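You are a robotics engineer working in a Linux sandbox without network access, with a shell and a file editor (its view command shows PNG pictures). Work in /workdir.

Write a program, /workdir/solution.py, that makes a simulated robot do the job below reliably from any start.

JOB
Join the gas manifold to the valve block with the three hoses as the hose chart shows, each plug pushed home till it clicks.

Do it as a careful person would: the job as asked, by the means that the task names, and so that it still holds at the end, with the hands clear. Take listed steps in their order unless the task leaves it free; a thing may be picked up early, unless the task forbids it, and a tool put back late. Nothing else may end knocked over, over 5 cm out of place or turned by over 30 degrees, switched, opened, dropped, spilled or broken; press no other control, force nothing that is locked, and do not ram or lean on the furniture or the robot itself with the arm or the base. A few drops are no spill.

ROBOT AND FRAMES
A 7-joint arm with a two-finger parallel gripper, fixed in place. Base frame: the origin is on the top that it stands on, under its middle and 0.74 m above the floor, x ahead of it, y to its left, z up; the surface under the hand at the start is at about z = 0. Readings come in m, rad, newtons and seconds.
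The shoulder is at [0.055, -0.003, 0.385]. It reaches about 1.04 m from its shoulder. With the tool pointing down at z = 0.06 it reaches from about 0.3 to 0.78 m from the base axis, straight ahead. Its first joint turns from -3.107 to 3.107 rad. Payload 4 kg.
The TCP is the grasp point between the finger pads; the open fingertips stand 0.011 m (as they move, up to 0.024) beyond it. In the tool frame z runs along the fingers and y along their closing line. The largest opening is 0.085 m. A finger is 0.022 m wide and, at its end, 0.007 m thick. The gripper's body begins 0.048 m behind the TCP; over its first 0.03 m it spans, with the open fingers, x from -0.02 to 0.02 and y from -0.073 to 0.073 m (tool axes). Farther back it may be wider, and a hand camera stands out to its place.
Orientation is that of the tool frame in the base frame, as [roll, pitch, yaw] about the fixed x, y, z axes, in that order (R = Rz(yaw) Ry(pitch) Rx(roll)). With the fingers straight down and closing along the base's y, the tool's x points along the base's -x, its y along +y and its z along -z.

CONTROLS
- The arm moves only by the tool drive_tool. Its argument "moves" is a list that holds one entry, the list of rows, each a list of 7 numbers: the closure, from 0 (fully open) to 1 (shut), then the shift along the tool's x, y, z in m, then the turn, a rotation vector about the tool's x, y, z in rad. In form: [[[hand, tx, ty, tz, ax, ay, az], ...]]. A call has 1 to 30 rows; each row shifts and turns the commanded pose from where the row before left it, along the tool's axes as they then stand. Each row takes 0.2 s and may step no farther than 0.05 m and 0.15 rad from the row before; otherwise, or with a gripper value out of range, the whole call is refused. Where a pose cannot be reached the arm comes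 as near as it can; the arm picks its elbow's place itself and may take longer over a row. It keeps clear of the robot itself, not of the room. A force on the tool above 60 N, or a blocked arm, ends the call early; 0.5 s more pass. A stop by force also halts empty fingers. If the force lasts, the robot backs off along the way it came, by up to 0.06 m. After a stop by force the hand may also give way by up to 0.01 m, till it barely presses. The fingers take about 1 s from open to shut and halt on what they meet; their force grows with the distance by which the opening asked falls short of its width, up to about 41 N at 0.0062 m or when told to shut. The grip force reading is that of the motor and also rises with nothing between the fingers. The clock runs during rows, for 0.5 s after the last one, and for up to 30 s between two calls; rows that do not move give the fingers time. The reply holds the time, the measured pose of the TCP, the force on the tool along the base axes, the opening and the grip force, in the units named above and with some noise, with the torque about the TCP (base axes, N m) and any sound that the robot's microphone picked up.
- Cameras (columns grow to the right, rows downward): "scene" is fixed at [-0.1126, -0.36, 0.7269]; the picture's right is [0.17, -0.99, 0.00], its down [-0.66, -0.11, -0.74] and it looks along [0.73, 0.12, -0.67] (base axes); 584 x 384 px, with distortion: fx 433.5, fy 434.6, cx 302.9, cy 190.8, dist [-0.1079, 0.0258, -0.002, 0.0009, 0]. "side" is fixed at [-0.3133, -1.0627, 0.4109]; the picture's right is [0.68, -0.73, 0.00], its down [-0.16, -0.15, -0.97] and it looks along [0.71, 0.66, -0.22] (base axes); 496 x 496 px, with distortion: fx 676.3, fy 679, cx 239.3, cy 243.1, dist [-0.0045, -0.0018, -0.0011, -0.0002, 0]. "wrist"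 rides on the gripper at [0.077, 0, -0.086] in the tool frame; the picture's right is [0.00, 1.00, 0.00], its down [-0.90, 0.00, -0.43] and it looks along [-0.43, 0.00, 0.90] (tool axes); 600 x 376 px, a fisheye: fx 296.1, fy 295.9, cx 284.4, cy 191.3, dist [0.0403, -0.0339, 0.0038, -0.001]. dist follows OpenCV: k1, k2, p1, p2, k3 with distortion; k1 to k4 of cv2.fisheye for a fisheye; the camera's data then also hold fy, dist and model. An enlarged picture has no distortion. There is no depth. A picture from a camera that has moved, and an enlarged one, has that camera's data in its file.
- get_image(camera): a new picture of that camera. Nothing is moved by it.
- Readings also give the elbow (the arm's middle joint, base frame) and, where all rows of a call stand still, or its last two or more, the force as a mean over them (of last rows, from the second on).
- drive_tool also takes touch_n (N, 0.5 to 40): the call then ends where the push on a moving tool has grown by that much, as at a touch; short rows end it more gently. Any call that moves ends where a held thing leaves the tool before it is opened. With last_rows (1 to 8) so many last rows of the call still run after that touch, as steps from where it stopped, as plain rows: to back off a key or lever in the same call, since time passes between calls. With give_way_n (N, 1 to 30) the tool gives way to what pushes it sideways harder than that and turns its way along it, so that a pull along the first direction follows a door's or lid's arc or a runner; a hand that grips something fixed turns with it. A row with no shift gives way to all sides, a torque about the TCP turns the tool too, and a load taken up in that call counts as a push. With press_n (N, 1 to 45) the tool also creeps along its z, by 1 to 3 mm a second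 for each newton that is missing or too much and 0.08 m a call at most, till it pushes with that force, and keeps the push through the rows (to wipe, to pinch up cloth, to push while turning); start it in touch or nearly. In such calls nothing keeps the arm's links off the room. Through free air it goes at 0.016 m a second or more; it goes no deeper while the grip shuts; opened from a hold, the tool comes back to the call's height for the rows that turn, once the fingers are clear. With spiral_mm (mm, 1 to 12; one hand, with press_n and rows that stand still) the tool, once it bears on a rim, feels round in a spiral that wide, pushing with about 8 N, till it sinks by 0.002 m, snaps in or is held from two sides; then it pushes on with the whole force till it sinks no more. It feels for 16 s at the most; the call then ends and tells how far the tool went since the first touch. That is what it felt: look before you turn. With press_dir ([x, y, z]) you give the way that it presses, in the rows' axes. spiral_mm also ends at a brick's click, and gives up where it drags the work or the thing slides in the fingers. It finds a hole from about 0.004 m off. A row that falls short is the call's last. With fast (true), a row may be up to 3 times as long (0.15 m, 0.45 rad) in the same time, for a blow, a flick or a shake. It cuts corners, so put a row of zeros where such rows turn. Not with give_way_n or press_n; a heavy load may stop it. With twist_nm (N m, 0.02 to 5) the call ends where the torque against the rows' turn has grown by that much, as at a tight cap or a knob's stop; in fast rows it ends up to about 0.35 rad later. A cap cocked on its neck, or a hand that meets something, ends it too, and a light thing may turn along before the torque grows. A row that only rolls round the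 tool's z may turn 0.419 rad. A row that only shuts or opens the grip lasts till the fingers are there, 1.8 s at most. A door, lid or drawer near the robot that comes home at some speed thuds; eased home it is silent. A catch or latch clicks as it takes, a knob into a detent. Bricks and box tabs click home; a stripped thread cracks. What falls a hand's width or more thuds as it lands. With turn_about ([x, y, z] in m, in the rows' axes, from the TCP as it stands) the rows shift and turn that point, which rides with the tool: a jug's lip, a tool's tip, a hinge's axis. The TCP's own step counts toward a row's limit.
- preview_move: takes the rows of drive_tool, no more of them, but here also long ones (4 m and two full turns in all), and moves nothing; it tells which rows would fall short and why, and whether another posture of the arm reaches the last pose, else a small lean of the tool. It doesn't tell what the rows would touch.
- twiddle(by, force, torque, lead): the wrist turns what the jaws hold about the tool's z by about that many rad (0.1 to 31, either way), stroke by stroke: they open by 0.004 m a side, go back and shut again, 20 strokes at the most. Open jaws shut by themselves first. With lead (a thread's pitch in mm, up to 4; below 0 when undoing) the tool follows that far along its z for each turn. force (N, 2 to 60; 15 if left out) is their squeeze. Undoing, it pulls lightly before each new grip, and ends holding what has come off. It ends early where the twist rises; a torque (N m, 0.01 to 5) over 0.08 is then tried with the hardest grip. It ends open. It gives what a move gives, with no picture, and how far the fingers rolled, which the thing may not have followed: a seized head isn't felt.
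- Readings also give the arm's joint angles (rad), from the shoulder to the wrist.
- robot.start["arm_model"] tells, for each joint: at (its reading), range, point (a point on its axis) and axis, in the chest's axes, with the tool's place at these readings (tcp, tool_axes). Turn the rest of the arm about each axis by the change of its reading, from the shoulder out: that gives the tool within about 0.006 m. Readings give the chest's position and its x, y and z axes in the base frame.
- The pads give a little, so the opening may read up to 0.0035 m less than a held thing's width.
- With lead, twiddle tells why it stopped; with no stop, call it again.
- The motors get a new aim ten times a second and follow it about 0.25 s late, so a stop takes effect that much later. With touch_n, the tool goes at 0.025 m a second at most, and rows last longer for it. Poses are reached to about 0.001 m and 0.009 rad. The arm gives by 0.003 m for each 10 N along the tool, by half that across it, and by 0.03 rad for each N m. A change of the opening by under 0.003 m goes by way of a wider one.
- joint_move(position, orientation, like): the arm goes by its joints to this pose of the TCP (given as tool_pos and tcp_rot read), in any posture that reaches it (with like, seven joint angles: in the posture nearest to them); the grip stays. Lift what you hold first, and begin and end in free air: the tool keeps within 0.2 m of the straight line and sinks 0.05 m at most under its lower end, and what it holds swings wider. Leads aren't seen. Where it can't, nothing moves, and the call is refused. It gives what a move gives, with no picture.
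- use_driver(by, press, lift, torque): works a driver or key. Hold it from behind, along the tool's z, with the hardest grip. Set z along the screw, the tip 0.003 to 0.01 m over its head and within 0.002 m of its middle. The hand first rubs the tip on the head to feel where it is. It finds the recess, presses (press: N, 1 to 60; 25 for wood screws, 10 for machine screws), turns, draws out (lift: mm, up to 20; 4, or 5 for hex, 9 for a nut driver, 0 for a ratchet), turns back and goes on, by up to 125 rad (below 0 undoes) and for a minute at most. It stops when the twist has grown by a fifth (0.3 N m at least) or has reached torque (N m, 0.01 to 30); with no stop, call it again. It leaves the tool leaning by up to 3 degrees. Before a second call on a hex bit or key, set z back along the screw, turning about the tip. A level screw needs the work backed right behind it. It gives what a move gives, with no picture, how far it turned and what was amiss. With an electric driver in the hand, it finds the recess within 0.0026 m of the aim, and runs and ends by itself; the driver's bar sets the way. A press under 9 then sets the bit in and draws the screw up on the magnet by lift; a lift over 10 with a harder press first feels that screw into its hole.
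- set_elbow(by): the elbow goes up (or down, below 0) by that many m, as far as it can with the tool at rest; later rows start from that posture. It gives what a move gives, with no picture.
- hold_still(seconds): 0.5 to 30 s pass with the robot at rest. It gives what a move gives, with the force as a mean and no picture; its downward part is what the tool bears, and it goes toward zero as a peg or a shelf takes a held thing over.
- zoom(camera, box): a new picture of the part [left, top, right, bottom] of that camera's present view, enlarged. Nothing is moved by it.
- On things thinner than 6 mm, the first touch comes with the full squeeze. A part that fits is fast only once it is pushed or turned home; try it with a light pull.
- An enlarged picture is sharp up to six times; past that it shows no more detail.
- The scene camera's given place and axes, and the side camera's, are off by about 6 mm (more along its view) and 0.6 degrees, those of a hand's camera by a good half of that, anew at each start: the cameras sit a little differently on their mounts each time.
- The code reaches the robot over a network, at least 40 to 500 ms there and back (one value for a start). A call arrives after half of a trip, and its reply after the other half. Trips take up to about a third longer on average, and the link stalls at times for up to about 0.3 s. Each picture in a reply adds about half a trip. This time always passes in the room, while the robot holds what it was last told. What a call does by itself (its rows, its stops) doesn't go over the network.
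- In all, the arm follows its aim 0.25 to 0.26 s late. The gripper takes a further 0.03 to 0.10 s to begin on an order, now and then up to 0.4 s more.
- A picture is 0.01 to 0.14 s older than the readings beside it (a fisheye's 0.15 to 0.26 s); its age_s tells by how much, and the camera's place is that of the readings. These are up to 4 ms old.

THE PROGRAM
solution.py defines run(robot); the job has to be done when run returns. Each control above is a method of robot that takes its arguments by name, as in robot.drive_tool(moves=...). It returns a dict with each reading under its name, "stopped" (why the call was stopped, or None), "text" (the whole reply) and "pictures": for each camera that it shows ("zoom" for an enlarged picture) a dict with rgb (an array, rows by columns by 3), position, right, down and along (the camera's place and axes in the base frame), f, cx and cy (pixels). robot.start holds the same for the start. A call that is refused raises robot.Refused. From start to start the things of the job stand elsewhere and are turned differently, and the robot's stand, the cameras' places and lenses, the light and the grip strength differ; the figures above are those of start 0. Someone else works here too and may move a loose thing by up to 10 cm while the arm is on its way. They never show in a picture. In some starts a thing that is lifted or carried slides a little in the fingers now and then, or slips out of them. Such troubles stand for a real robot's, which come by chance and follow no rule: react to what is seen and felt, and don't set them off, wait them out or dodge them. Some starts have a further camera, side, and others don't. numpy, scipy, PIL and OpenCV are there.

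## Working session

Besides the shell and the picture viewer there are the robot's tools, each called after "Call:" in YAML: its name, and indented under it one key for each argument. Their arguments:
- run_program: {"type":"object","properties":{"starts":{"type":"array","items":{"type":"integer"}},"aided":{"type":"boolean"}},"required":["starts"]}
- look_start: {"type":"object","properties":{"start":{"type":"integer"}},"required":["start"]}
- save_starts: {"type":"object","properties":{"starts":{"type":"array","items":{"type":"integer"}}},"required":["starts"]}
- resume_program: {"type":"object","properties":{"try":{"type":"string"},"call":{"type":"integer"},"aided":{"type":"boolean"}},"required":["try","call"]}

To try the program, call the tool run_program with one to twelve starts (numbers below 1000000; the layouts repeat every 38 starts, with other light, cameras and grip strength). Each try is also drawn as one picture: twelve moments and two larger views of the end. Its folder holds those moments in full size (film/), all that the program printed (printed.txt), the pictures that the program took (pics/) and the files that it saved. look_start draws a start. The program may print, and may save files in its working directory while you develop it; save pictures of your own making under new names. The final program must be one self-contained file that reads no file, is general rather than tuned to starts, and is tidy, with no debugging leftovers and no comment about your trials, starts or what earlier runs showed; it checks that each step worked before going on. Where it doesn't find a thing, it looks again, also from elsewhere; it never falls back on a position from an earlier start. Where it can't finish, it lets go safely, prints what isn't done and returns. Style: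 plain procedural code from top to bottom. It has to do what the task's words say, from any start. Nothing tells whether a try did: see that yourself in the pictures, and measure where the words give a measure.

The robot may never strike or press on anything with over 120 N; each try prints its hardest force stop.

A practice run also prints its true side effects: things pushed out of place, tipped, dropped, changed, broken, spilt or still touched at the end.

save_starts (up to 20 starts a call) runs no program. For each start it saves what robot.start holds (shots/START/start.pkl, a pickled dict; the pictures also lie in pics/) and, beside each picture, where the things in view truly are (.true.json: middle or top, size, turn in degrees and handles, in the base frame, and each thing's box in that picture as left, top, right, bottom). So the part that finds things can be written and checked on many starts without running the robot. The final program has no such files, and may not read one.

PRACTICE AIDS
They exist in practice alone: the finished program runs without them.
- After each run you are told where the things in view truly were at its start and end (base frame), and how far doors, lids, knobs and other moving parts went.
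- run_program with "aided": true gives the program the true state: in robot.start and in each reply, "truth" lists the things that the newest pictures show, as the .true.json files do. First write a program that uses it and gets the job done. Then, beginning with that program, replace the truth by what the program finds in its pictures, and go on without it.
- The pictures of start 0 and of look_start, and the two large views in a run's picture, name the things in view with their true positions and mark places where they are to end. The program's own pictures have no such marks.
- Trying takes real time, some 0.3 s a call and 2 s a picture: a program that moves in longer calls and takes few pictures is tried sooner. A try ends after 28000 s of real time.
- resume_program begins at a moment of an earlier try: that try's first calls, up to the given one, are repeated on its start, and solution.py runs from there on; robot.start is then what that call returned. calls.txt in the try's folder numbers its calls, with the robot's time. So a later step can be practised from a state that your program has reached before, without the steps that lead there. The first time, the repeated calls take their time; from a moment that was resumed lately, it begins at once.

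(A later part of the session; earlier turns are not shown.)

View /workdir/v/a.png

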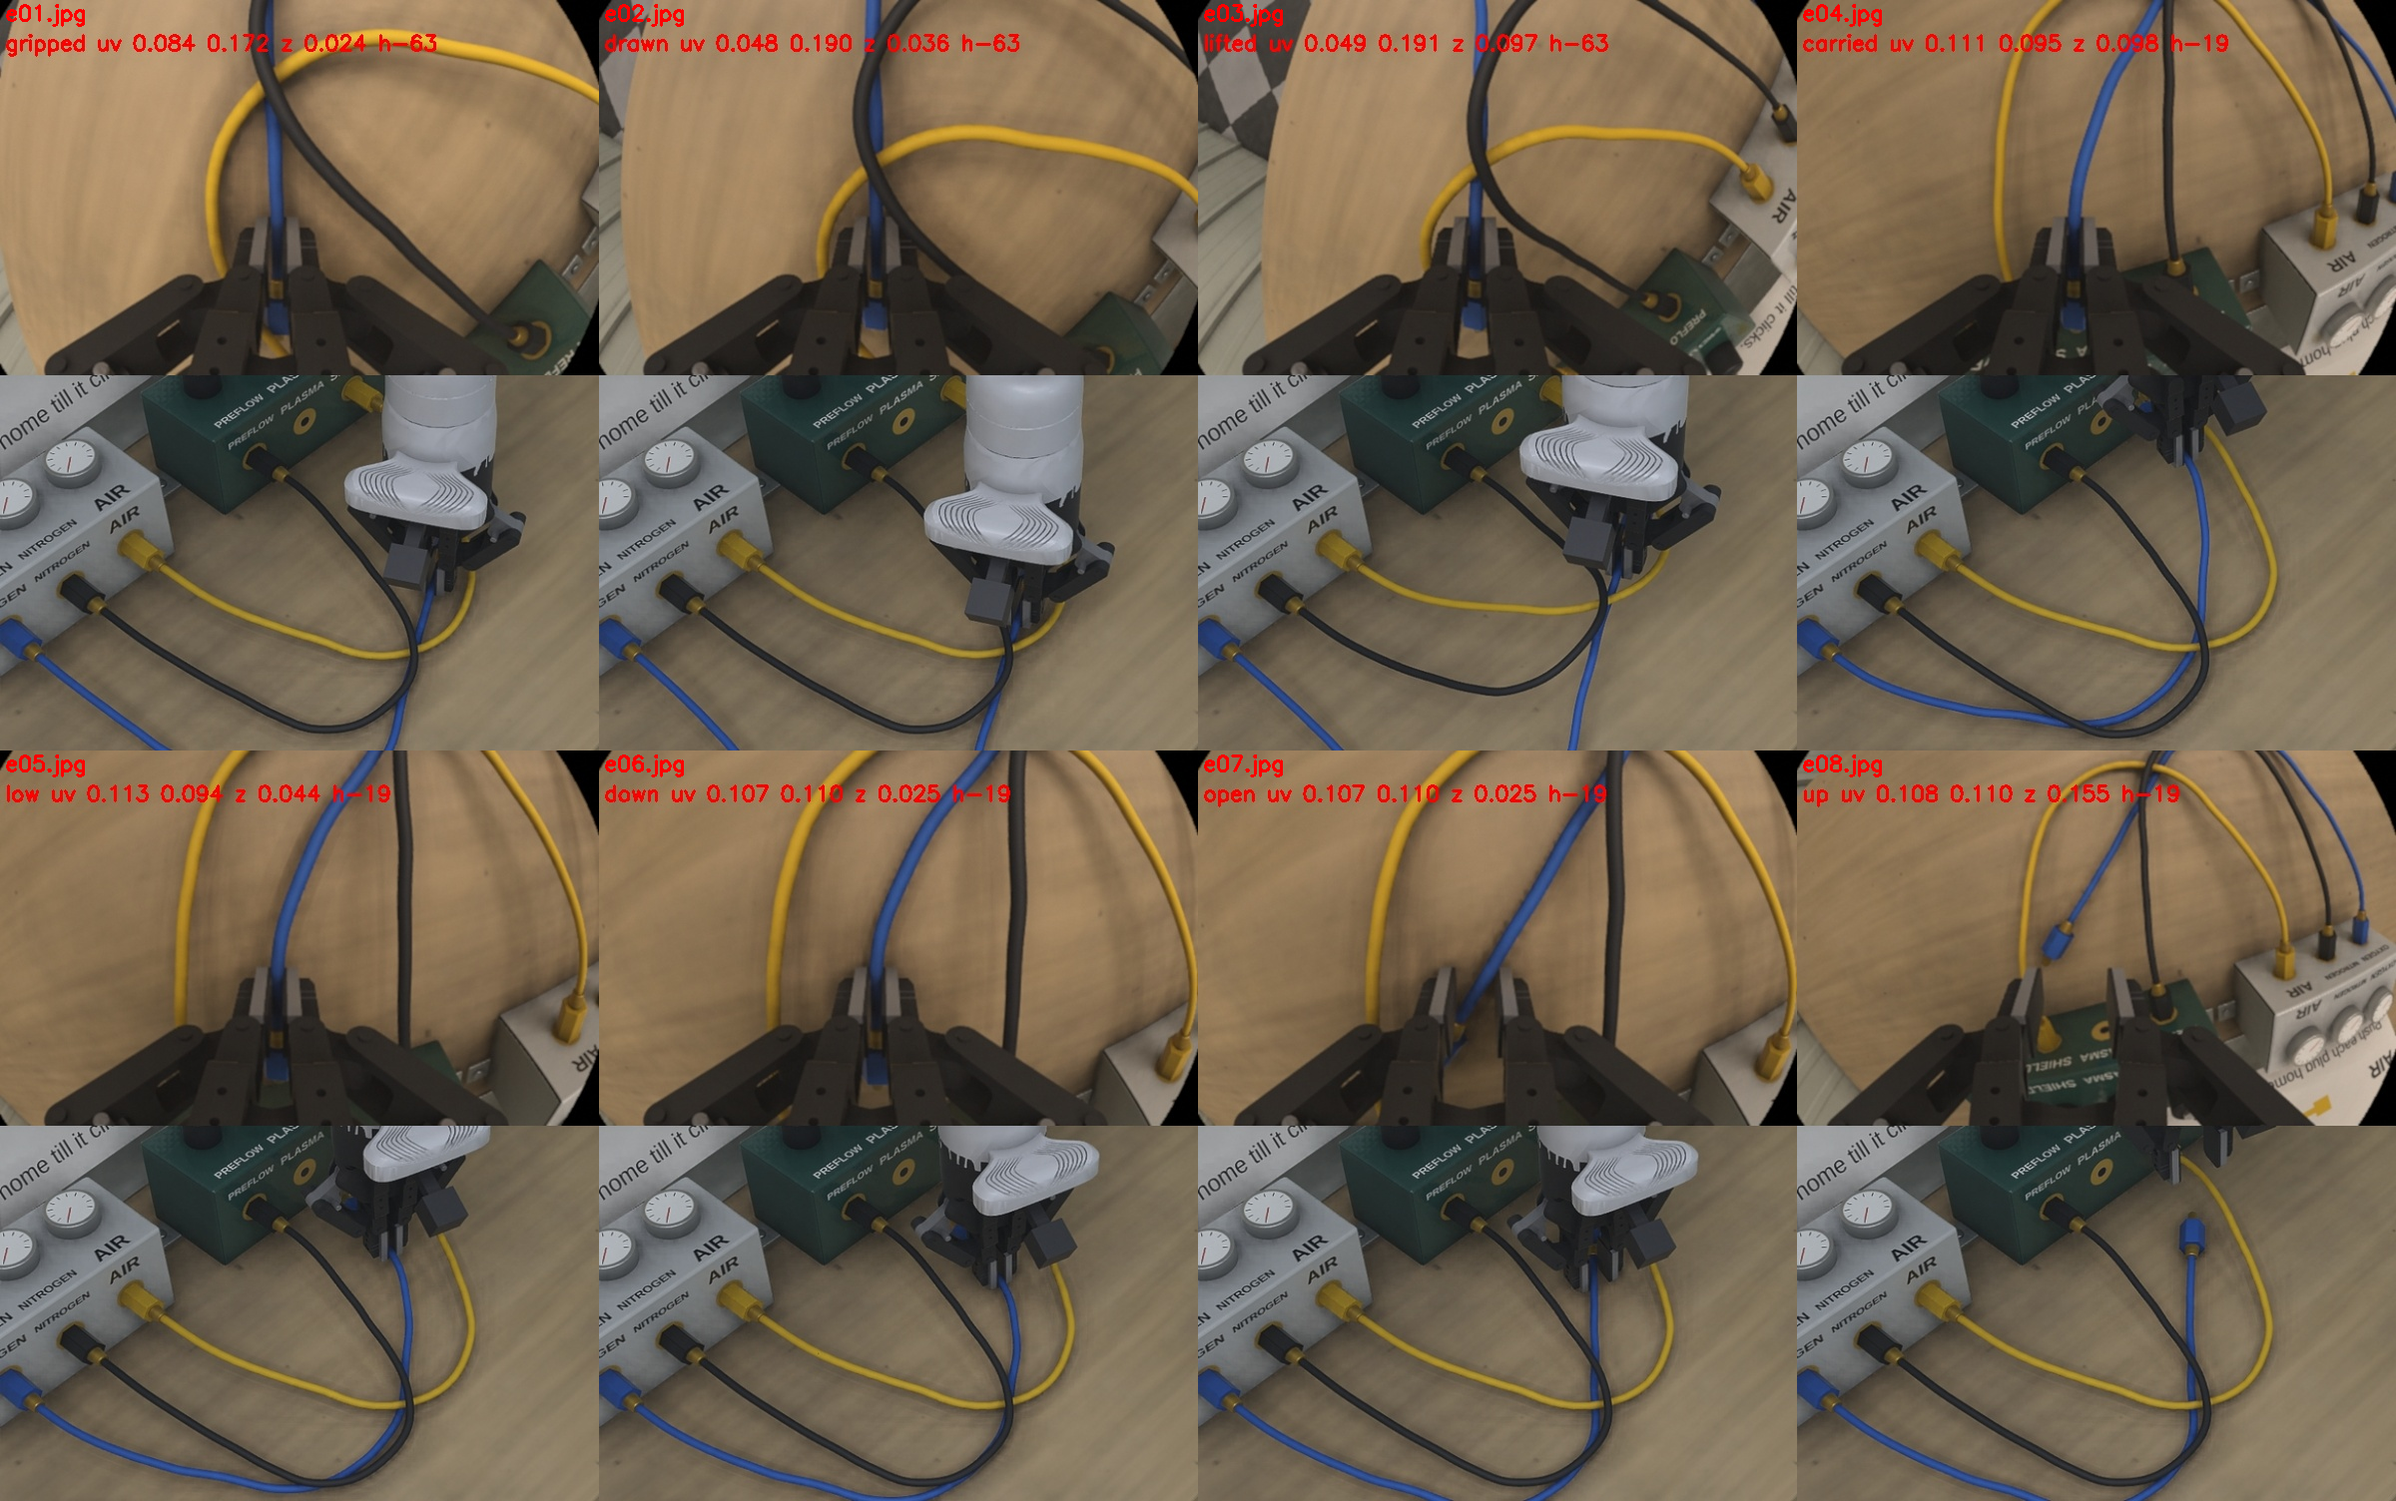

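```bash
cd /workdir; sed -n '/take black to NIT/,/survey 5/p' runs/018_start12/log.txt | cut -c1-200; awk '$1>205 && $1<232' runs/018_start12/replies.txt | cut -c1-220; python3 - <<'E'
import glob,re,numpy as np
for d in sorted(glob.glob('runs/018_start*')):
    J=np.array([eval(re.search(r'j(\[.*?\])',l)[1]) for l in open(d+'/replies.txt') if ' j[' in l][3:])
    print(d[9:],'elbow min z %.2f'%(0.385+0.42*np.cos(J[:,1])).min(),'q3',J[:,2].min(),J[:,2].max(),'q5',J[:,4].min(),J[:,4].max(),'q6',J[:,5].min(),'q7',J[:,6].min(),J[:,6].max())
E
```

```text
172 take black to NITROGEN cost 0.00 open 0.036 black uv(-0.216 0.100) h53 fit 0.66 #14
178 hover black uv(-0.216 0.099) h53 fit 0.75 #15
198 hand black uv(-0.118 0.056) h1 fit 0.66 d(1.9 -0.6 -1.1) r(0 -2 0) gap 0.0208 #16
221 push NITROGEN clicked False left 1.7: None
222 hand black uv(-0.118 0.014) h-1 fit 0.59 d(1.6 -0.0 -1.1) r(2 -4 -0) gap 0.0208 #17
   226 * snap | None | f25 
   229 *  | stopped in row 2: the force on the tool changed by as much as was aske | f1 
237 survey 5 (2 views) blu(0.14 0.07) l1.00 c1.1 blu(0.23 0.10) l1.00 c4.4
220.8 p[0.203, -0.348, 0.061] f[-5.0, -5.0, -0.0] g0.0208 j[-1.46, 0.86, -0.25, 2.0, 0.15, 0.41, -1.23] |  | None
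221.7 p[0.203, -0.348, 0.061] f[-6.0, -5.0, -0.0] g0.0208 j[-1.46, 0.86, -0.25, 2.0, 0.15, 0.41, -1.23] |  | None
225.9 p[0.206, -0.346, 0.062] f[-19.0, -16.0, -2.0] g0.0208 j[-1.42, 0.85, -0.22, 2.01, 0.15, 0.39, -1.25] | snap | None
227.5 p[0.206, -0.346, 0.062] f[0.0, -0.0, -0.0] g0.0331 j[-1.42, 0.85, -0.22, 2.01, 0.15, 0.39, -1.25] |  | None
229.4 p[0.209, -0.342, 0.082] f[-0.0, -1.0, 0.0] g0.0331 j[-1.43, 0.8, -0.24, 2.02, 0.13, 0.42, -1.24] |  | stopped in row 2: the force on the tool changed by as much as was asked; the commanded pose now lies on the row'
231.1 p[0.209, -0.343, 0.154] f[0.0, 0.0, 0.0] g0.0331 j[-1.46, 0.63, -0.28, 2.0, 0.08, 0.62, -1.21] |  | None
start1 elbow min z 0.48 q3 -0.54 0.46 q5 -0.62 0.88 q6 -0.16 q7 -2.09 -0.36
start11 elbow min z 0.44 q3 -0.6 0.43 q5 -0.8 0.85 q6 -0.17 q7 -2.52 -0.64
start12 elbow min z 0.51 q3 -0.49 0.51 q5 -0.63 0.92 q6 -0.2 q7 -2.06 -0.33
start14 elbow min z 0.49 q3 -0.41 0.56 q5 -0.82 0.67 q6 0.06 q7 -2.77 -0.79
start15 elbow min z 0.44 q3 -0.5 0.43 q5 -0.63 0.7 q6 -0.09 q7 -2.52 -0.37
start16 elbow min z 0.49 q3 -0.38 0.56 q5 -0.79 0.51 q6 -0.15 q7 -2.68 -0.34
start3 elbow min z 0.43 q3 -0.18 0.59 q5 -0.64 0.47 q6 -0.05 q7 -2.29 -0.39
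start5 elbow min z 0.45 q3 -0.42 0.22 q5 -0.6 0.68 q6 0.23 q7 -2.44 -0.69
start6 elbow min z 0.45 q3 -0.44 0.66 q5 -0.66 1.22 q6 -0.14 q7 -2.38 -0.3
start7 elbow min z 0.48 q3 -0.61 0.55 q5 -0.56 0.98 q6 -0.1 q7 -2.2 -0.65
start8 elbow min z 0.43 q3 -0.51 1.61 q5 -1.93 0.54 q6 0.13 q7 -2.59 -0.75
start9 elbow min z 0.43 q3 -0.24 0.48 q5 -0.68 0.56 q6 -0.07 q7 -2.57 -0.33
```

```bash
cd /workdir && ls && wc -l src/*.py && cat src/a_base.py
```

```text
build.py
dev.py
h1.py
he0.npy
lib.py
m1.py
m2.py
m3.py
mk.py
mont.py
mot.py
pics
runs
shots
solution.py
src
start0
summ.py
t1.py
t10.py
t11.py
t12.py
t13.py
t14.py
t2.py
t3.py
t4.py
t5.py
t6.py
t7.py
t8.py
t9.py
v
  317 src/a_base.py
  173 src/b_blocks.py
  207 src/c_plugs.py
  134 src/d_plan.py
  247 src/e_act.py
   49 src/f_run.py
   57 src/z_dbg.py
 1184 total
"""Join the gas manifold to the valve block with the three hoses, as the hose chart shows.

Lengths are in m and angles in rad. A heading is a direction on the bench top. A plug is given by
the centre of its hexagonal body and by its axes: toward the nose, to the left and up.
"""
import itertools

import cv2
import numpy as np
from scipy.optimize import least_squares
from scipy.spatial.transform import Rotation

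# The hose chart, and the ports of each block from left to right.
CHART = {"yellow": ("AIR", "SHIELD"), "black": ("NITROGEN", "PREFLOW"), "blue": ("OXYGEN", "PLASMA")}
PORTS = {"manifold": ("OXYGEN", "NITROGEN", "AIR"), "valve block": ("PREFLOW", "PLASMA", "SHIELD")}

# The blocks.
PORT_PITCH = 0.055
PORT_HEIGHT = 0.045
RING_RADIUS = 0.0125
BLOCK_HEIGHT = 0.09
KNOB_HEIGHT = 0.12

# The plugs and hoses.
BODY_HALF = 0.013
BODY_RADIUS = 0.0104
NOSE_RADIUS = 0.004
NOSE_END = 0.027
FERRULE_END = -0.023
FERRULE_RADII = (0.006, 0.0045)
HOSE_RADIUS = 0.003
RESTING_HEIGHT = 0.009

# The robot.
OPENING = 0.085
FINGERTIP = 0.0235
WRIST_TO_TCP = 0.309
REACH = (0.26, 0.72)
TWIST_LIMIT = 2.85
CAMERA = np.array([0.077, 0.0, -0.086])
CAMERA_DIP = np.radians(64.5)
HIGH = 0.43
TRAVEL_HEIGHT = 0.155
CARRY_HEIGHT = 0.098
LEAN = 0.2
SNAG = 6  # newtons; a plug that is home holds little more
UP = np.array([0.0, 0.0, 1.0])


# ---------------------------------------------------------------- geometry

def wrap(angle):
    return (angle + np.pi) % (2 * np.pi) - np.pi


def ahead(heading):
    return np.stack([np.cos(heading), np.sin(heading), np.zeros_like(heading)], axis=-1)


def left_of(heading):
    return ahead(heading + np.pi / 2)


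def turn(vector):
    return Rotation.from_rotvec(vector).as_matrix()


def tool_frame(heading, lean=0.0, roll=0.0):
    """Fingers down, camera behind; lean swings the fingertips forward and roll swings them left."""
    return Rotation.from_euler("yxz", [-lean, roll, heading]).as_matrix() @ np.diag([-1.0, 1.0, -1.0])


def heading_of(frame):
    return np.arctan2(-frame[0, 1], frame[1, 1])


def pointing(plug):
    return np.arctan2(plug["axes"][1, 0], plug["axes"][0, 0])


def grid(*ranges):
    return np.array(list(itertools.product(*ranges)), float)


# ---------------------------------------------------------------- moving the arm

def take(arm, reply):
    """Keep the newest readings, and what was heard."""
    arm["now"] = reply
    arm["place"] = np.array(reply["tool_pos"], float)
    arm["frame"] = Rotation.from_euler("xyz", reply["tcp_rot"]).as_matrix()
    arm["heard"] += " " + str(reply.get("heard", ""))
    dbg_reply(reply)  #DBG
    return reply


def drive(arm, steps, **options):
    """Run steps of six numbers with the present grip, till they end or one is stopped."""
    rows = [[arm["grip"]] + [float(value) for value in step] for step in steps]
    for first in range(0, len(rows), 30):
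        reply = take(arm, arm["robot"].drive_tool(moves=[rows[first:first + 30]], **options))
        if reply["stopped"]:
            return False
    return True


def bearing(arm, place):
    return np.arctan2(place[1] - arm["shoulder"][1], place[0] - arm["shoulder"][0])


def twist(arm, place, heading):
    """How far the last joint has to turn for this heading."""
    return wrap(heading + np.pi - bearing(arm, place))


def within_twist(arm, place, heading):
    needed = twist(arm, place, heading)
    return heading + np.clip(needed, -TWIST_LIMIT, TWIST_LIMIT) - needed


def stretch(arm, place, frame):
    """The distance from the shoulder to the wrist."""
    return np.linalg.norm(place - WRIST_TO_TCP * frame[:, 2] - arm["shoulder"])


def reaches(arm, place, frame):
    return REACH[0] <= stretch(arm, place, frame) <= REACH[1] and abs(twist(arm, place, heading_of(frame))) < TWIST_LIMIT + 0.1


def within_reach(arm, place, frame):
    """The nearest place at the same height that the arm reaches."""
    outward = ahead(bearing(arm, place))
    for _ in range(40):
        distance = stretch(arm, place, frame)
        place = place + outward * (np.clip(distance, *REACH) - distance)
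    return place


def steps_between(arm, start, goal, pace):
    """Steps along a straight line, turning the way round that the last joint allows."""
    (place, frame), (goal_place, goal_frame) = start, goal
    swing = (twist(arm, goal_place, heading_of(goal_frame)) - twist(arm, place, heading_of(frame))
             + wrap(bearing(arm, goal_place) - bearing(arm, place)))
    tilt = Rotation.from_matrix(frame.T @ turn(-swing * UP) @ goal_frame).as_rotvec()
    count = 1 + int(max(np.linalg.norm(goal_place - place) / pace, (abs(swing) + np.linalg.norm(tilt)) / 0.14))
    frames = [turn(share * swing * UP) @ frame @ turn(share * tilt) for share in np.linspace(0, 1, count + 1)]
    return [np.r_[this.T @ (goal_place - place) / count, Rotation.from_matrix(this.T @ following).as_rotvec()]
            for this, following in zip(frames, frames[1:])]


def move(arm, *poses, pace=0.04, **options):
    """Go through these poses (place, frame) and come to rest; False if it was stopped or fell short."""
    steps, start = [], (arm["place"], arm["frame"])
    for pose in poses:
        steps += steps_between(arm, start, pose, pace) + [np.zeros(6)]
        start = pose
    return (drive(arm, steps, **options) and np.linalg.norm(start[0] - arm["place"]) < 0.015
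            and Rotation.from_matrix(start[1].T @ arm["frame"]).magnitude() < 0.12)


def trim(arm, place, frame, tolerance=0.0008):
    """Take up what a move has left over."""
    for _ in range(3):
        if np.linalg.norm(place - arm["place"]) < tolerance or not move(arm, (place, frame), pace=0.01):
            break
    return np.linalg.norm(place - arm["place"])


def raised(arm, place, frame, height):
    return within_reach(arm, np.r_[place[:2], max(height, place[2])], frame), frame


def go_upright(arm, place, frame):
    """Go by the joints, high over the chart, into the posture with the elbow on top and the wrist unwound."""
    if arm["place"][2] < HIGH - 0.01:
        move(arm, raised(arm, arm["place"], arm["frame"], HIGH))
    above, _ = raised(arm, place, frame, HIGH)
    posture = [bearing(arm, place), 0.4, 0.0, 1.4, 0.0, 1.3, twist(arm, place, heading_of(frame))]
    try:
        take(arm, arm["robot"].joint_move(position=above.tolist(), like=[float(angle) for angle in posture],
                                          orientation=Rotation.from_matrix(frame).as_euler("xyz").tolist()))
    except arm["robot"].Refused:
        move(arm, (above, frame))
    return move(arm, raised(arm, place, frame, TRAVEL_HEIGHT), (place, frame))


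def contorted(arm):
    """Whether the elbow has sunk to one side or the wrist has flipped over."""
    joints = arm["now"]["joint angles"]
    return abs(joints[2]) > 1.0 or abs(joints[6] - twist(arm, arm["place"], heading_of(arm["frame"]))) > 1.9


def travel(arm, place, frame):
    """Take the empty hand to a pose by way of a height that clears the blocks."""
    height = max(TRAVEL_HEIGHT, min(place[2], arm["place"][2]))
    poses = [(place, frame)]
    if place[2] < height - 0.005:
        poses.insert(0, raised(arm, place, frame, height))
    if arm["place"][2] < height - 0.005:
        poses.insert(0, raised(arm, arm["place"], arm["frame"], height))
    arrived = move(arm, *poses)
    if contorted(arm): dbg("contorted %s twist %.2f" % (arm["now"]["joint angles"], twist(arm, arm["place"], heading_of(arm["frame"]))))  #DBG
    return go_upright(arm, place, frame) if contorted(arm) else arrived


def set_opening(arm, width):
    """The opening that the next rows ask for."""
    arm["grip"] = float(np.clip(1 - width / OPENING, 0, 1))


def work_fingers(arm, width):
    set_opening(arm, width)
    drive(arm, [np.zeros(6)])
    return arm["now"]["finger_gap"]


# ---------------------------------------------------------------- cameras

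def as_view(picture):
    u, _, vt = np.linalg.svd(np.column_stack([picture["right"], picture["down"], picture["along"]]))
    return {"rgb": np.asarray(picture["rgb"], np.float32), "eye": np.array(picture["position"], float), "axes": u @ vt,
            "focal": np.array([picture["f"], picture.get("fy", picture["f"])], float),
            "centre": np.array([picture["cx"], picture["cy"]], float),
            "model": picture.get("model"), "dist": np.array(picture.get("dist", []), float)}


def remounted(view, mount):
    """The view with the camera shifted and turned on its mount."""
    return dict(view, eye=view["eye"] + view["axes"] @ mount[:3], axes=view["axes"] @ turn(mount[3:]))


def project(view, points):
    """Pixels of points; the hand camera is a fisheye, and its enlarged pictures have no distortion."""
    seen = (np.asarray(points) - view["eye"]) @ view["axes"]
    if view["model"] != "fisheye":
        return seen[..., :2] / np.maximum(seen[..., 2:], 1e-3) * view["focal"] + view["centre"]
    across = np.hypot(seen[..., :1], seen[..., 1:2]) + 1e-12
    angle = np.minimum(np.arctan2(across, seen[..., 2:]), 1.4)
    bent = angle * np.polyval(np.r_[view["dist"][::-1], 1.0], angle ** 2)
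    return seen[..., :2] / across * bent * view["focal"] + view["centre"]


def at_height(view, pixel, height):
    """The point at this height that a pixel shows."""
    flat = ((np.asarray(pixel, float) - view["centre"]) / view["focal"]).reshape(1, 1, 2)
    if view["model"] == "fisheye":
        flat = cv2.fisheye.undistortPoints(flat, np.eye(3), view["dist"])
    elif view["dist"].size:
        flat = cv2.undistortPoints(flat, np.eye(3), view["dist"])
    ray = view["axes"] @ np.r_[flat.ravel(), 1.0]
    return view["eye"] + ray * (height - view["eye"][2]) / min(ray[2], -1e-3)


def sample(image, pixels):
    """The image between its pixels, and zero outside of it."""
    flat = np.asarray(pixels, np.float32).reshape(-1, 2)
    padded = np.resize(flat, (len(flat) // 1024 + 1, 1024, 2))
    values = cv2.remap(image, padded, None, cv2.INTER_LINEAR)
    return values.reshape((-1,) + image.shape[2:])[:len(flat)].reshape(np.shape(pixels)[:-1] + image.shape[2:])


def ramp(values, low, high):
    return np.clip((values - low) / (high - low), 0, 1).astype(np.float32)


def colour_maps(rgb):
    """How much each pixel looks like each colour, from 0 to 1, with the wood as the reference."""
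    red, green, blue = np.log(cv2.GaussianBlur(rgb, (0, 0), 0.7) + 8).transpose(2, 0, 1)
    light, cold, verdant = (red + green) / 2, blue - (red + green) / 2, green - red
    wood = (cold > -0.6) & (cold < -0.17) & (verdant > -0.3) & (verdant < 0) & (light > 4.3)
    usual = [np.median(part[wood]) for part in (light, cold, verdant)] if wood.mean() > 0.04 else [5.0, -0.34, -0.13]
    light, cold, verdant = light - usual[0], cold - usual[1], verdant - usual[2]
    gold, azure = ramp(cold, -0.2, -0.5), ramp(cold, 0.5, 0.8)
    dark, sheen = ramp(light, -0.4, -0.7) * ramp(cold, 0.0, 0.16), ramp(light, -0.2, -0.4) * ramp(cold, 0.16, 0.26)
    return {"brass": gold, "yellow": gold, "blue": azure, "wood": ramp(abs(cold), 0.2, 0.12),
            "black": np.maximum(dark, sheen) * ramp(verdant, 0.4, 0.28) * (1 - cv2.dilate(azure, np.ones((3, 3)))),
            "green": ramp(verdant, 0.22, 0.36) * ramp(verdant / 2 - cold, -0.3, -0.22)}


def hand_points(opening):
    """Corners of the fingers, their links, the gripper's body and the camera, in the tool's axes."""
    half = opening / 2
    points = np.vstack([grid((-0.011, 0.011), (half, half + 0.008), (FINGERTIP, 0.012)),
                        grid((-0.0135, 0.0135), (half + 0.017,), (0.008, -0.006)),
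                        grid((-0.0195, 0.0195), (half, half + 0.022), (-0.016, -0.032, -0.048, -0.064)),
                        grid((-0.012, 0.012), (half + 0.036,), (-0.02, -0.04)),
                        grid((-0.02, 0.02), (0.04, 0.07), (-0.055, -0.078)),
                        grid((-0.04, 0.04), (0.0, 0.035), (-0.078, -0.12, -0.2)),
                        grid((-0.065, 0.1), (0.02,), (-0.08, -0.13))])
    return np.r_[points, points * [1, -1, 1]]


def look(arm, target, size):
    """An enlarged view of about this size around a target; its colour maps leave the fingers out."""
    drive(arm, [np.zeros(6)])
    lens = dict(arm["lens"], eye=arm["place"] + arm["frame"] @ CAMERA, axes=arm["frame"] @ arm["lens"]["axes"])
    lens = remounted(lens, arm["mount"])
    extent = np.array(lens["rgb"].shape[1::-1])
    half = min(lens["focal"][0] * np.arctan2(size / 2, np.linalg.norm(target - lens["eye"])), extent.min() / 2)
    middle = np.clip(project(lens, target), half, extent - half)
    box = [int(round(edge)) for edge in np.r_[middle - half, middle + half]]
    view = remounted(as_view(arm["robot"].zoom(camera="wrist", box=box)["pictures"]["zoom"]), arm["mount"])
    fingers = hand_points(arm["now"]["finger_gap"])
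    uncovered = np.ones(view["rgb"].shape[:2], np.float32)
    for side in (1, -1):
        corners = fingers[(side * fingers[:, 1] > 0) & (fingers[:, 2] > -0.05)]
        cv2.fillConvexPoly(uncovered, cv2.convexHull(np.int32(project(view, arm["place"] + corners @ arm["frame"].T))), 0)
    return dict(view, maps={name: values * uncovered for name, values in colour_maps(view["rgb"]).items()})


def viewpoint(arm, target, heading, dip, distance, lean=None):
    """The tool's pose for looking along a heading and down by dip at a target, as nearly as it can."""
    frame = tool_frame(within_twist(arm, target, heading), CAMERA_DIP - dip if lean is None else lean)
    eye = target - distance * (np.cos(dip) * ahead(heading) - np.sin(dip) * UP)
    return within_reach(arm, eye - frame @ CAMERA, frame), frame
```

```bash
cd /workdir && cat src/b_blocks.py
```

```text
# ---------------------------------------------------------------- finding the ports

def green_places(arm, pictures):
    """Where the pictures show something green of the valve block's size, the likeliest first."""
    found = []
    for picture in pictures.values():
        view = as_view(picture)
        mask = cv2.morphologyEx(np.uint8(colour_maps(view["rgb"])["green"] > 0.5), cv2.MORPH_OPEN, np.ones((3, 3)))
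        mask = cv2.morphologyEx(mask, cv2.MORPH_CLOSE, np.ones((7, 7)))
        _, _, stats, middles = cv2.connectedComponentsWithStats(mask)
        for pixels, middle in zip(stats[1:, cv2.CC_STAT_AREA], middles[1:]):
            place = at_height(view, middle, 0.7 * BLOCK_HEIGHT)
            area = pixels * np.sum((place - view["eye"]) ** 2) / view["focal"].prod()
            if 0.002 < area < 0.05 and 0.3 < np.linalg.norm(place[:2]) < 0.95:
                found.append((area, place))
    return [place for _, place in sorted(found, key=lambda entry: -entry[0])]


def rings_in(view):
    """The brass rings with a dark hole: (place at the ports' height, whether on the dark green block)."""
    rings, colours = [], cv2.GaussianBlur(view["rgb"], (0, 0), 0.7)
    span = int(4 * RING_RADIUS * view["focal"][0] / (view["eye"][2] - PORT_HEIGHT))
    warmth = cv2.morphologyEx(np.log((colours[..., 0] + 8) / (colours[..., 2] + 8)), cv2.MORPH_TOPHAT, np.ones((span, span)))
    for level in (0.3, 0.5, 0.7):
        for outline in cv2.findContours(np.uint8(warmth > level), cv2.RETR_LIST, cv2.CHAIN_APPROX_NONE)[0]:
            if len(outline) < 16:
                continue
            middle, (short, long), _ = cv2.fitEllipse(outline)
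            place = at_height(view, middle, PORT_HEIGHT)
            width = long * np.linalg.norm(place - view["eye"]) / view["focal"][0]
            oval = cv2.contourArea(outline) > 0.9 * np.pi / 4 * short * long
            if oval and 1.6 < width / RING_RADIUS < 3.4:
                hole, ring, around = (np.median(sample(colours, middle + scale * (outline[:, 0] - middle))[:, 0])
                                      for scale in (0.1, 0.7, 1.4))
                if hole < 0.8 * ring and all(np.linalg.norm(place - other) > RING_RADIUS for other, _ in rings):
                    rings.append((place, around < 0.7 * ring))
    return rings


def blocks_in(view):
    """Each block with three rings in a row in this view, as [x, y, z of its middle port, heading into it]."""
    blocks, rings = {}, rings_in(view)
    for name in PORTS:
        places = [place for place, on_green in rings if on_green == (name == "valve block")]
        for left, middle, right in itertools.permutations(places, 3):
            heading = np.arctan2(right[0] - left[0], left[1] - right[1])
            if (abs(np.linalg.norm(right - left) - 2 * PORT_PITCH) < 0.012
                    and np.linalg.norm((left + right) / 2 - middle) < 0.005
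                    and (middle - view["eye"]) @ ahead(heading) > 0):
                blocks[name] = np.r_[middle, heading]
    return blocks


def search_for_blocks(arm, pictures):
    """Look at whatever is green from several sides; if that shows no ports, look all over the bench."""
    blocks = {}
    for side in (None, 0.0, 0.8, -0.8):
        if side is not None:
            place = arm["shoulder"] * [1, 1, 0] + 0.5 * ahead(side) + HIGH * UP
            go_upright(arm, place, tool_frame(side + np.pi / 2))
            pictures = {camera: arm["robot"].get_image(camera=camera)["pictures"][camera] for camera in pictures}
        for place in green_places(arm, pictures)[:2]:
            outward = bearing(arm, place)
            for swing, back in ((0.0, 0.13), (0.45, 0.2), (-0.45, 0.06)):
                target = place - back * ahead(outward)
                go_upright(arm, *viewpoint(arm, target, outward + np.pi / 2 + swing, 0.9, 0.5, lean=0.1))
                blocks.update(blocks_in(look(arm, target, 0.56)))
                if len(blocks) == len(PORTS):
                    return blocks
    return None


def ports_of(block):
    return block[:3] + np.outer([1, 0, -1], PORT_PITCH * left_of(block[3]))


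def ring_pixel(view, place, heading):
    """The pixel of a ring's middle, from its outer edge as seen square on; None unless it is whole."""
    angles, radii = np.linspace(0, 2 * np.pi, 48, endpoint=False), np.linspace(0.0085, 0.0165, 41)
    spokes = np.outer(np.cos(angles), left_of(heading)) + np.outer(np.sin(angles), UP)
    colours = cv2.GaussianBlur(view["rgb"], (0, 0), 1.0)
    for _ in range(3):
        profiles = sample(colours, project(view, place + spokes[:, None] * radii[:, None]))
        inside, outside = np.median(profiles[:, :5], axis=1), np.median(profiles[:, -5:], axis=1)
        contrast = (inside - outside)[:, None]
        share = np.sum((profiles - outside[:, None]) * contrast, axis=2) / (np.sum(contrast ** 2, axis=2) + 1e-6)
        edge = radii[0] + np.trapezoid(np.clip(share, 0, 1), radii, axis=1)
        terms = np.c_[np.cos(angles), np.sin(angles), np.ones(len(angles))]
        circle = np.linalg.lstsq(terms, edge, rcond=None)[0]
        place = place + circle[0] * left_of(heading) + circle[1] * UP
    whole = np.std(edge - terms @ circle) < 0.0004 and abs(circle[2] - RING_RADIUS) < 0.002
    return project(view, place) if whole else None


def measure_blocks(arm, blocks):
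    """Measure both blocks from near by, and with them how the hand camera sits on its mount."""
    sightings = []
    for name, angles in (("valve block", ((0.2, 0.95), (-0.6, 0.6), (-0.2, 0.8), (0.0, 0.6))),
                         ("manifold", ((-0.5, 0.95), (0.6, 0.6), (0.2, 0.8), (0.0, 0.6)))):
        good_views = 0
        for swing, dip in angles:
            block = blocks[name]
            travel(arm, *viewpoint(arm, block[:3], block[3] + swing, dip, 0.17 + 0.055 / np.sin(dip) ** 2))
            view = look(arm, block[:3], 0.17)
            seen = blocks_in(view).get(name)
            pixels = [] if seen is None else [ring_pixel(view, port, seen[3]) for port in ports_of(seen)]
            if pixels and all(pixel is not None for pixel in pixels):
                sightings.append((name, view, np.array(pixels)))
                good_views += 1
            if good_views == 2:
                break
        else:
            return None

    def misses(guess):
        placed = dict(zip(PORTS, guess[6:].reshape(2, 4)))
        pixels = [project(remounted(view, guess[:6]), ports_of(placed[name])) - seen for name, view, seen in sightings]
        heights = guess[[8, 12]] - PORT_HEIGHT
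        return np.r_[np.ravel(pixels) / 0.4, guess[:3] / [0.004, 0.004, 0.008], guess[3:6] / 0.006, heights / 0.0003]

    fit = least_squares(misses, np.r_[np.zeros(6), blocks["manifold"], blocks["valve block"]], x_scale=0.001)
    open("log.txt","a").write("cal %s %s %s\n" % ((fit.x[:3] * 1000).round(1), np.degrees(fit.x[3:6]).round(2), np.sqrt(np.mean(fit.fun ** 2)).round(2)))  #DBG
    if np.sqrt(np.mean(fit.fun ** 2)) > 5:
        return None
    arm["mount"] = fit.x[:6]
    return dict(zip(PORTS, fit.x[6:].reshape(2, 4)))


def lay_out(blocks):
    """The ports with the colour that the chart gives each, and boxes (place, heading, low, high) round what stands there."""
    colours = {name: colour for colour, names in CHART.items() for name in names}
    ports = [{"name": name, "colour": colours[name], "place": place, "heading": block[3], "filled": False, "home": False,
              "snags": 0}
             for label, block in blocks.items() for name, place in zip(PORTS[label], ports_of(block))]
    (left, left_heading), (right, heading) = [(block[:3] * [1, 1, 0], block[3]) for block in blocks.values()]
    middle = (left + right) / 2
    boxes = [(left, left_heading, (0, -0.09, -1), (0.08, 0.09, BLOCK_HEIGHT)),
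             (left, left_heading, (0.025, -0.08, -1), (0.08, 0.08, KNOB_HEIGHT)),
             (right, heading, (0, -0.145, -1), (0.08, 0.09, BLOCK_HEIGHT)),
             (right, heading, (0.03, -0.13, -1), (0.08, 0.075, KNOB_HEIGHT)),
             (right, heading, (-0.022, -0.117, -1), (0, -0.103, 0.052)),  # the vent
             (middle, heading, (0.11, -0.3, -1), (0.4, 0.3, 0.2)),  # the chart, which leans back
             (middle, heading, (0.16, -0.3, -1), (0.4, 0.3, 0.34)),
             (np.zeros(3), 0.0, (-0.13, -0.22, -1), (0.13, 0.22, 0.12))]  # the robot's stand
    return {"ports": ports, "boxes": boxes, "middle": middle, "heading": heading, "views": [], "failures": []}


def clearance(boxes, points):
    """How far the nearest of the points is from the boxes; below zero inside one."""
    gaps = []
    for place, heading, low, high in boxes:
        local = (points - place) @ turn(heading * UP)
        gaps.append(np.maximum(low - local, local - high).max(axis=-1).min())
    return min(gaps)


def hand_clearance(bench, place, frame, opening):
    plugs = [(port["place"], port["heading"], (FERRULE_END - BODY_HALF, -BODY_RADIUS, -1), (0, BODY_RADIUS, BODY_RADIUS))
             for port in bench["ports"] if port["filled"]]
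    return clearance(bench["boxes"] + plugs, place + hand_points(opening) @ frame.T)


def look_from(arm, bench, target, heading, dip, distance, lean, size):
    """Go to a viewpoint, or as near to it as the blocks and the chart allow, and look."""
    place, frame = viewpoint(arm, target, heading, dip, distance, lean)
    for _ in range(20):
        if hand_clearance(bench, place, frame, OPENING) > 0.008:
            break
        place = within_reach(arm, place + 0.005 * UP - 0.01 * ahead(bench["heading"]), frame)
    travel(arm, place, frame)
    return look(arm, target, size)
```

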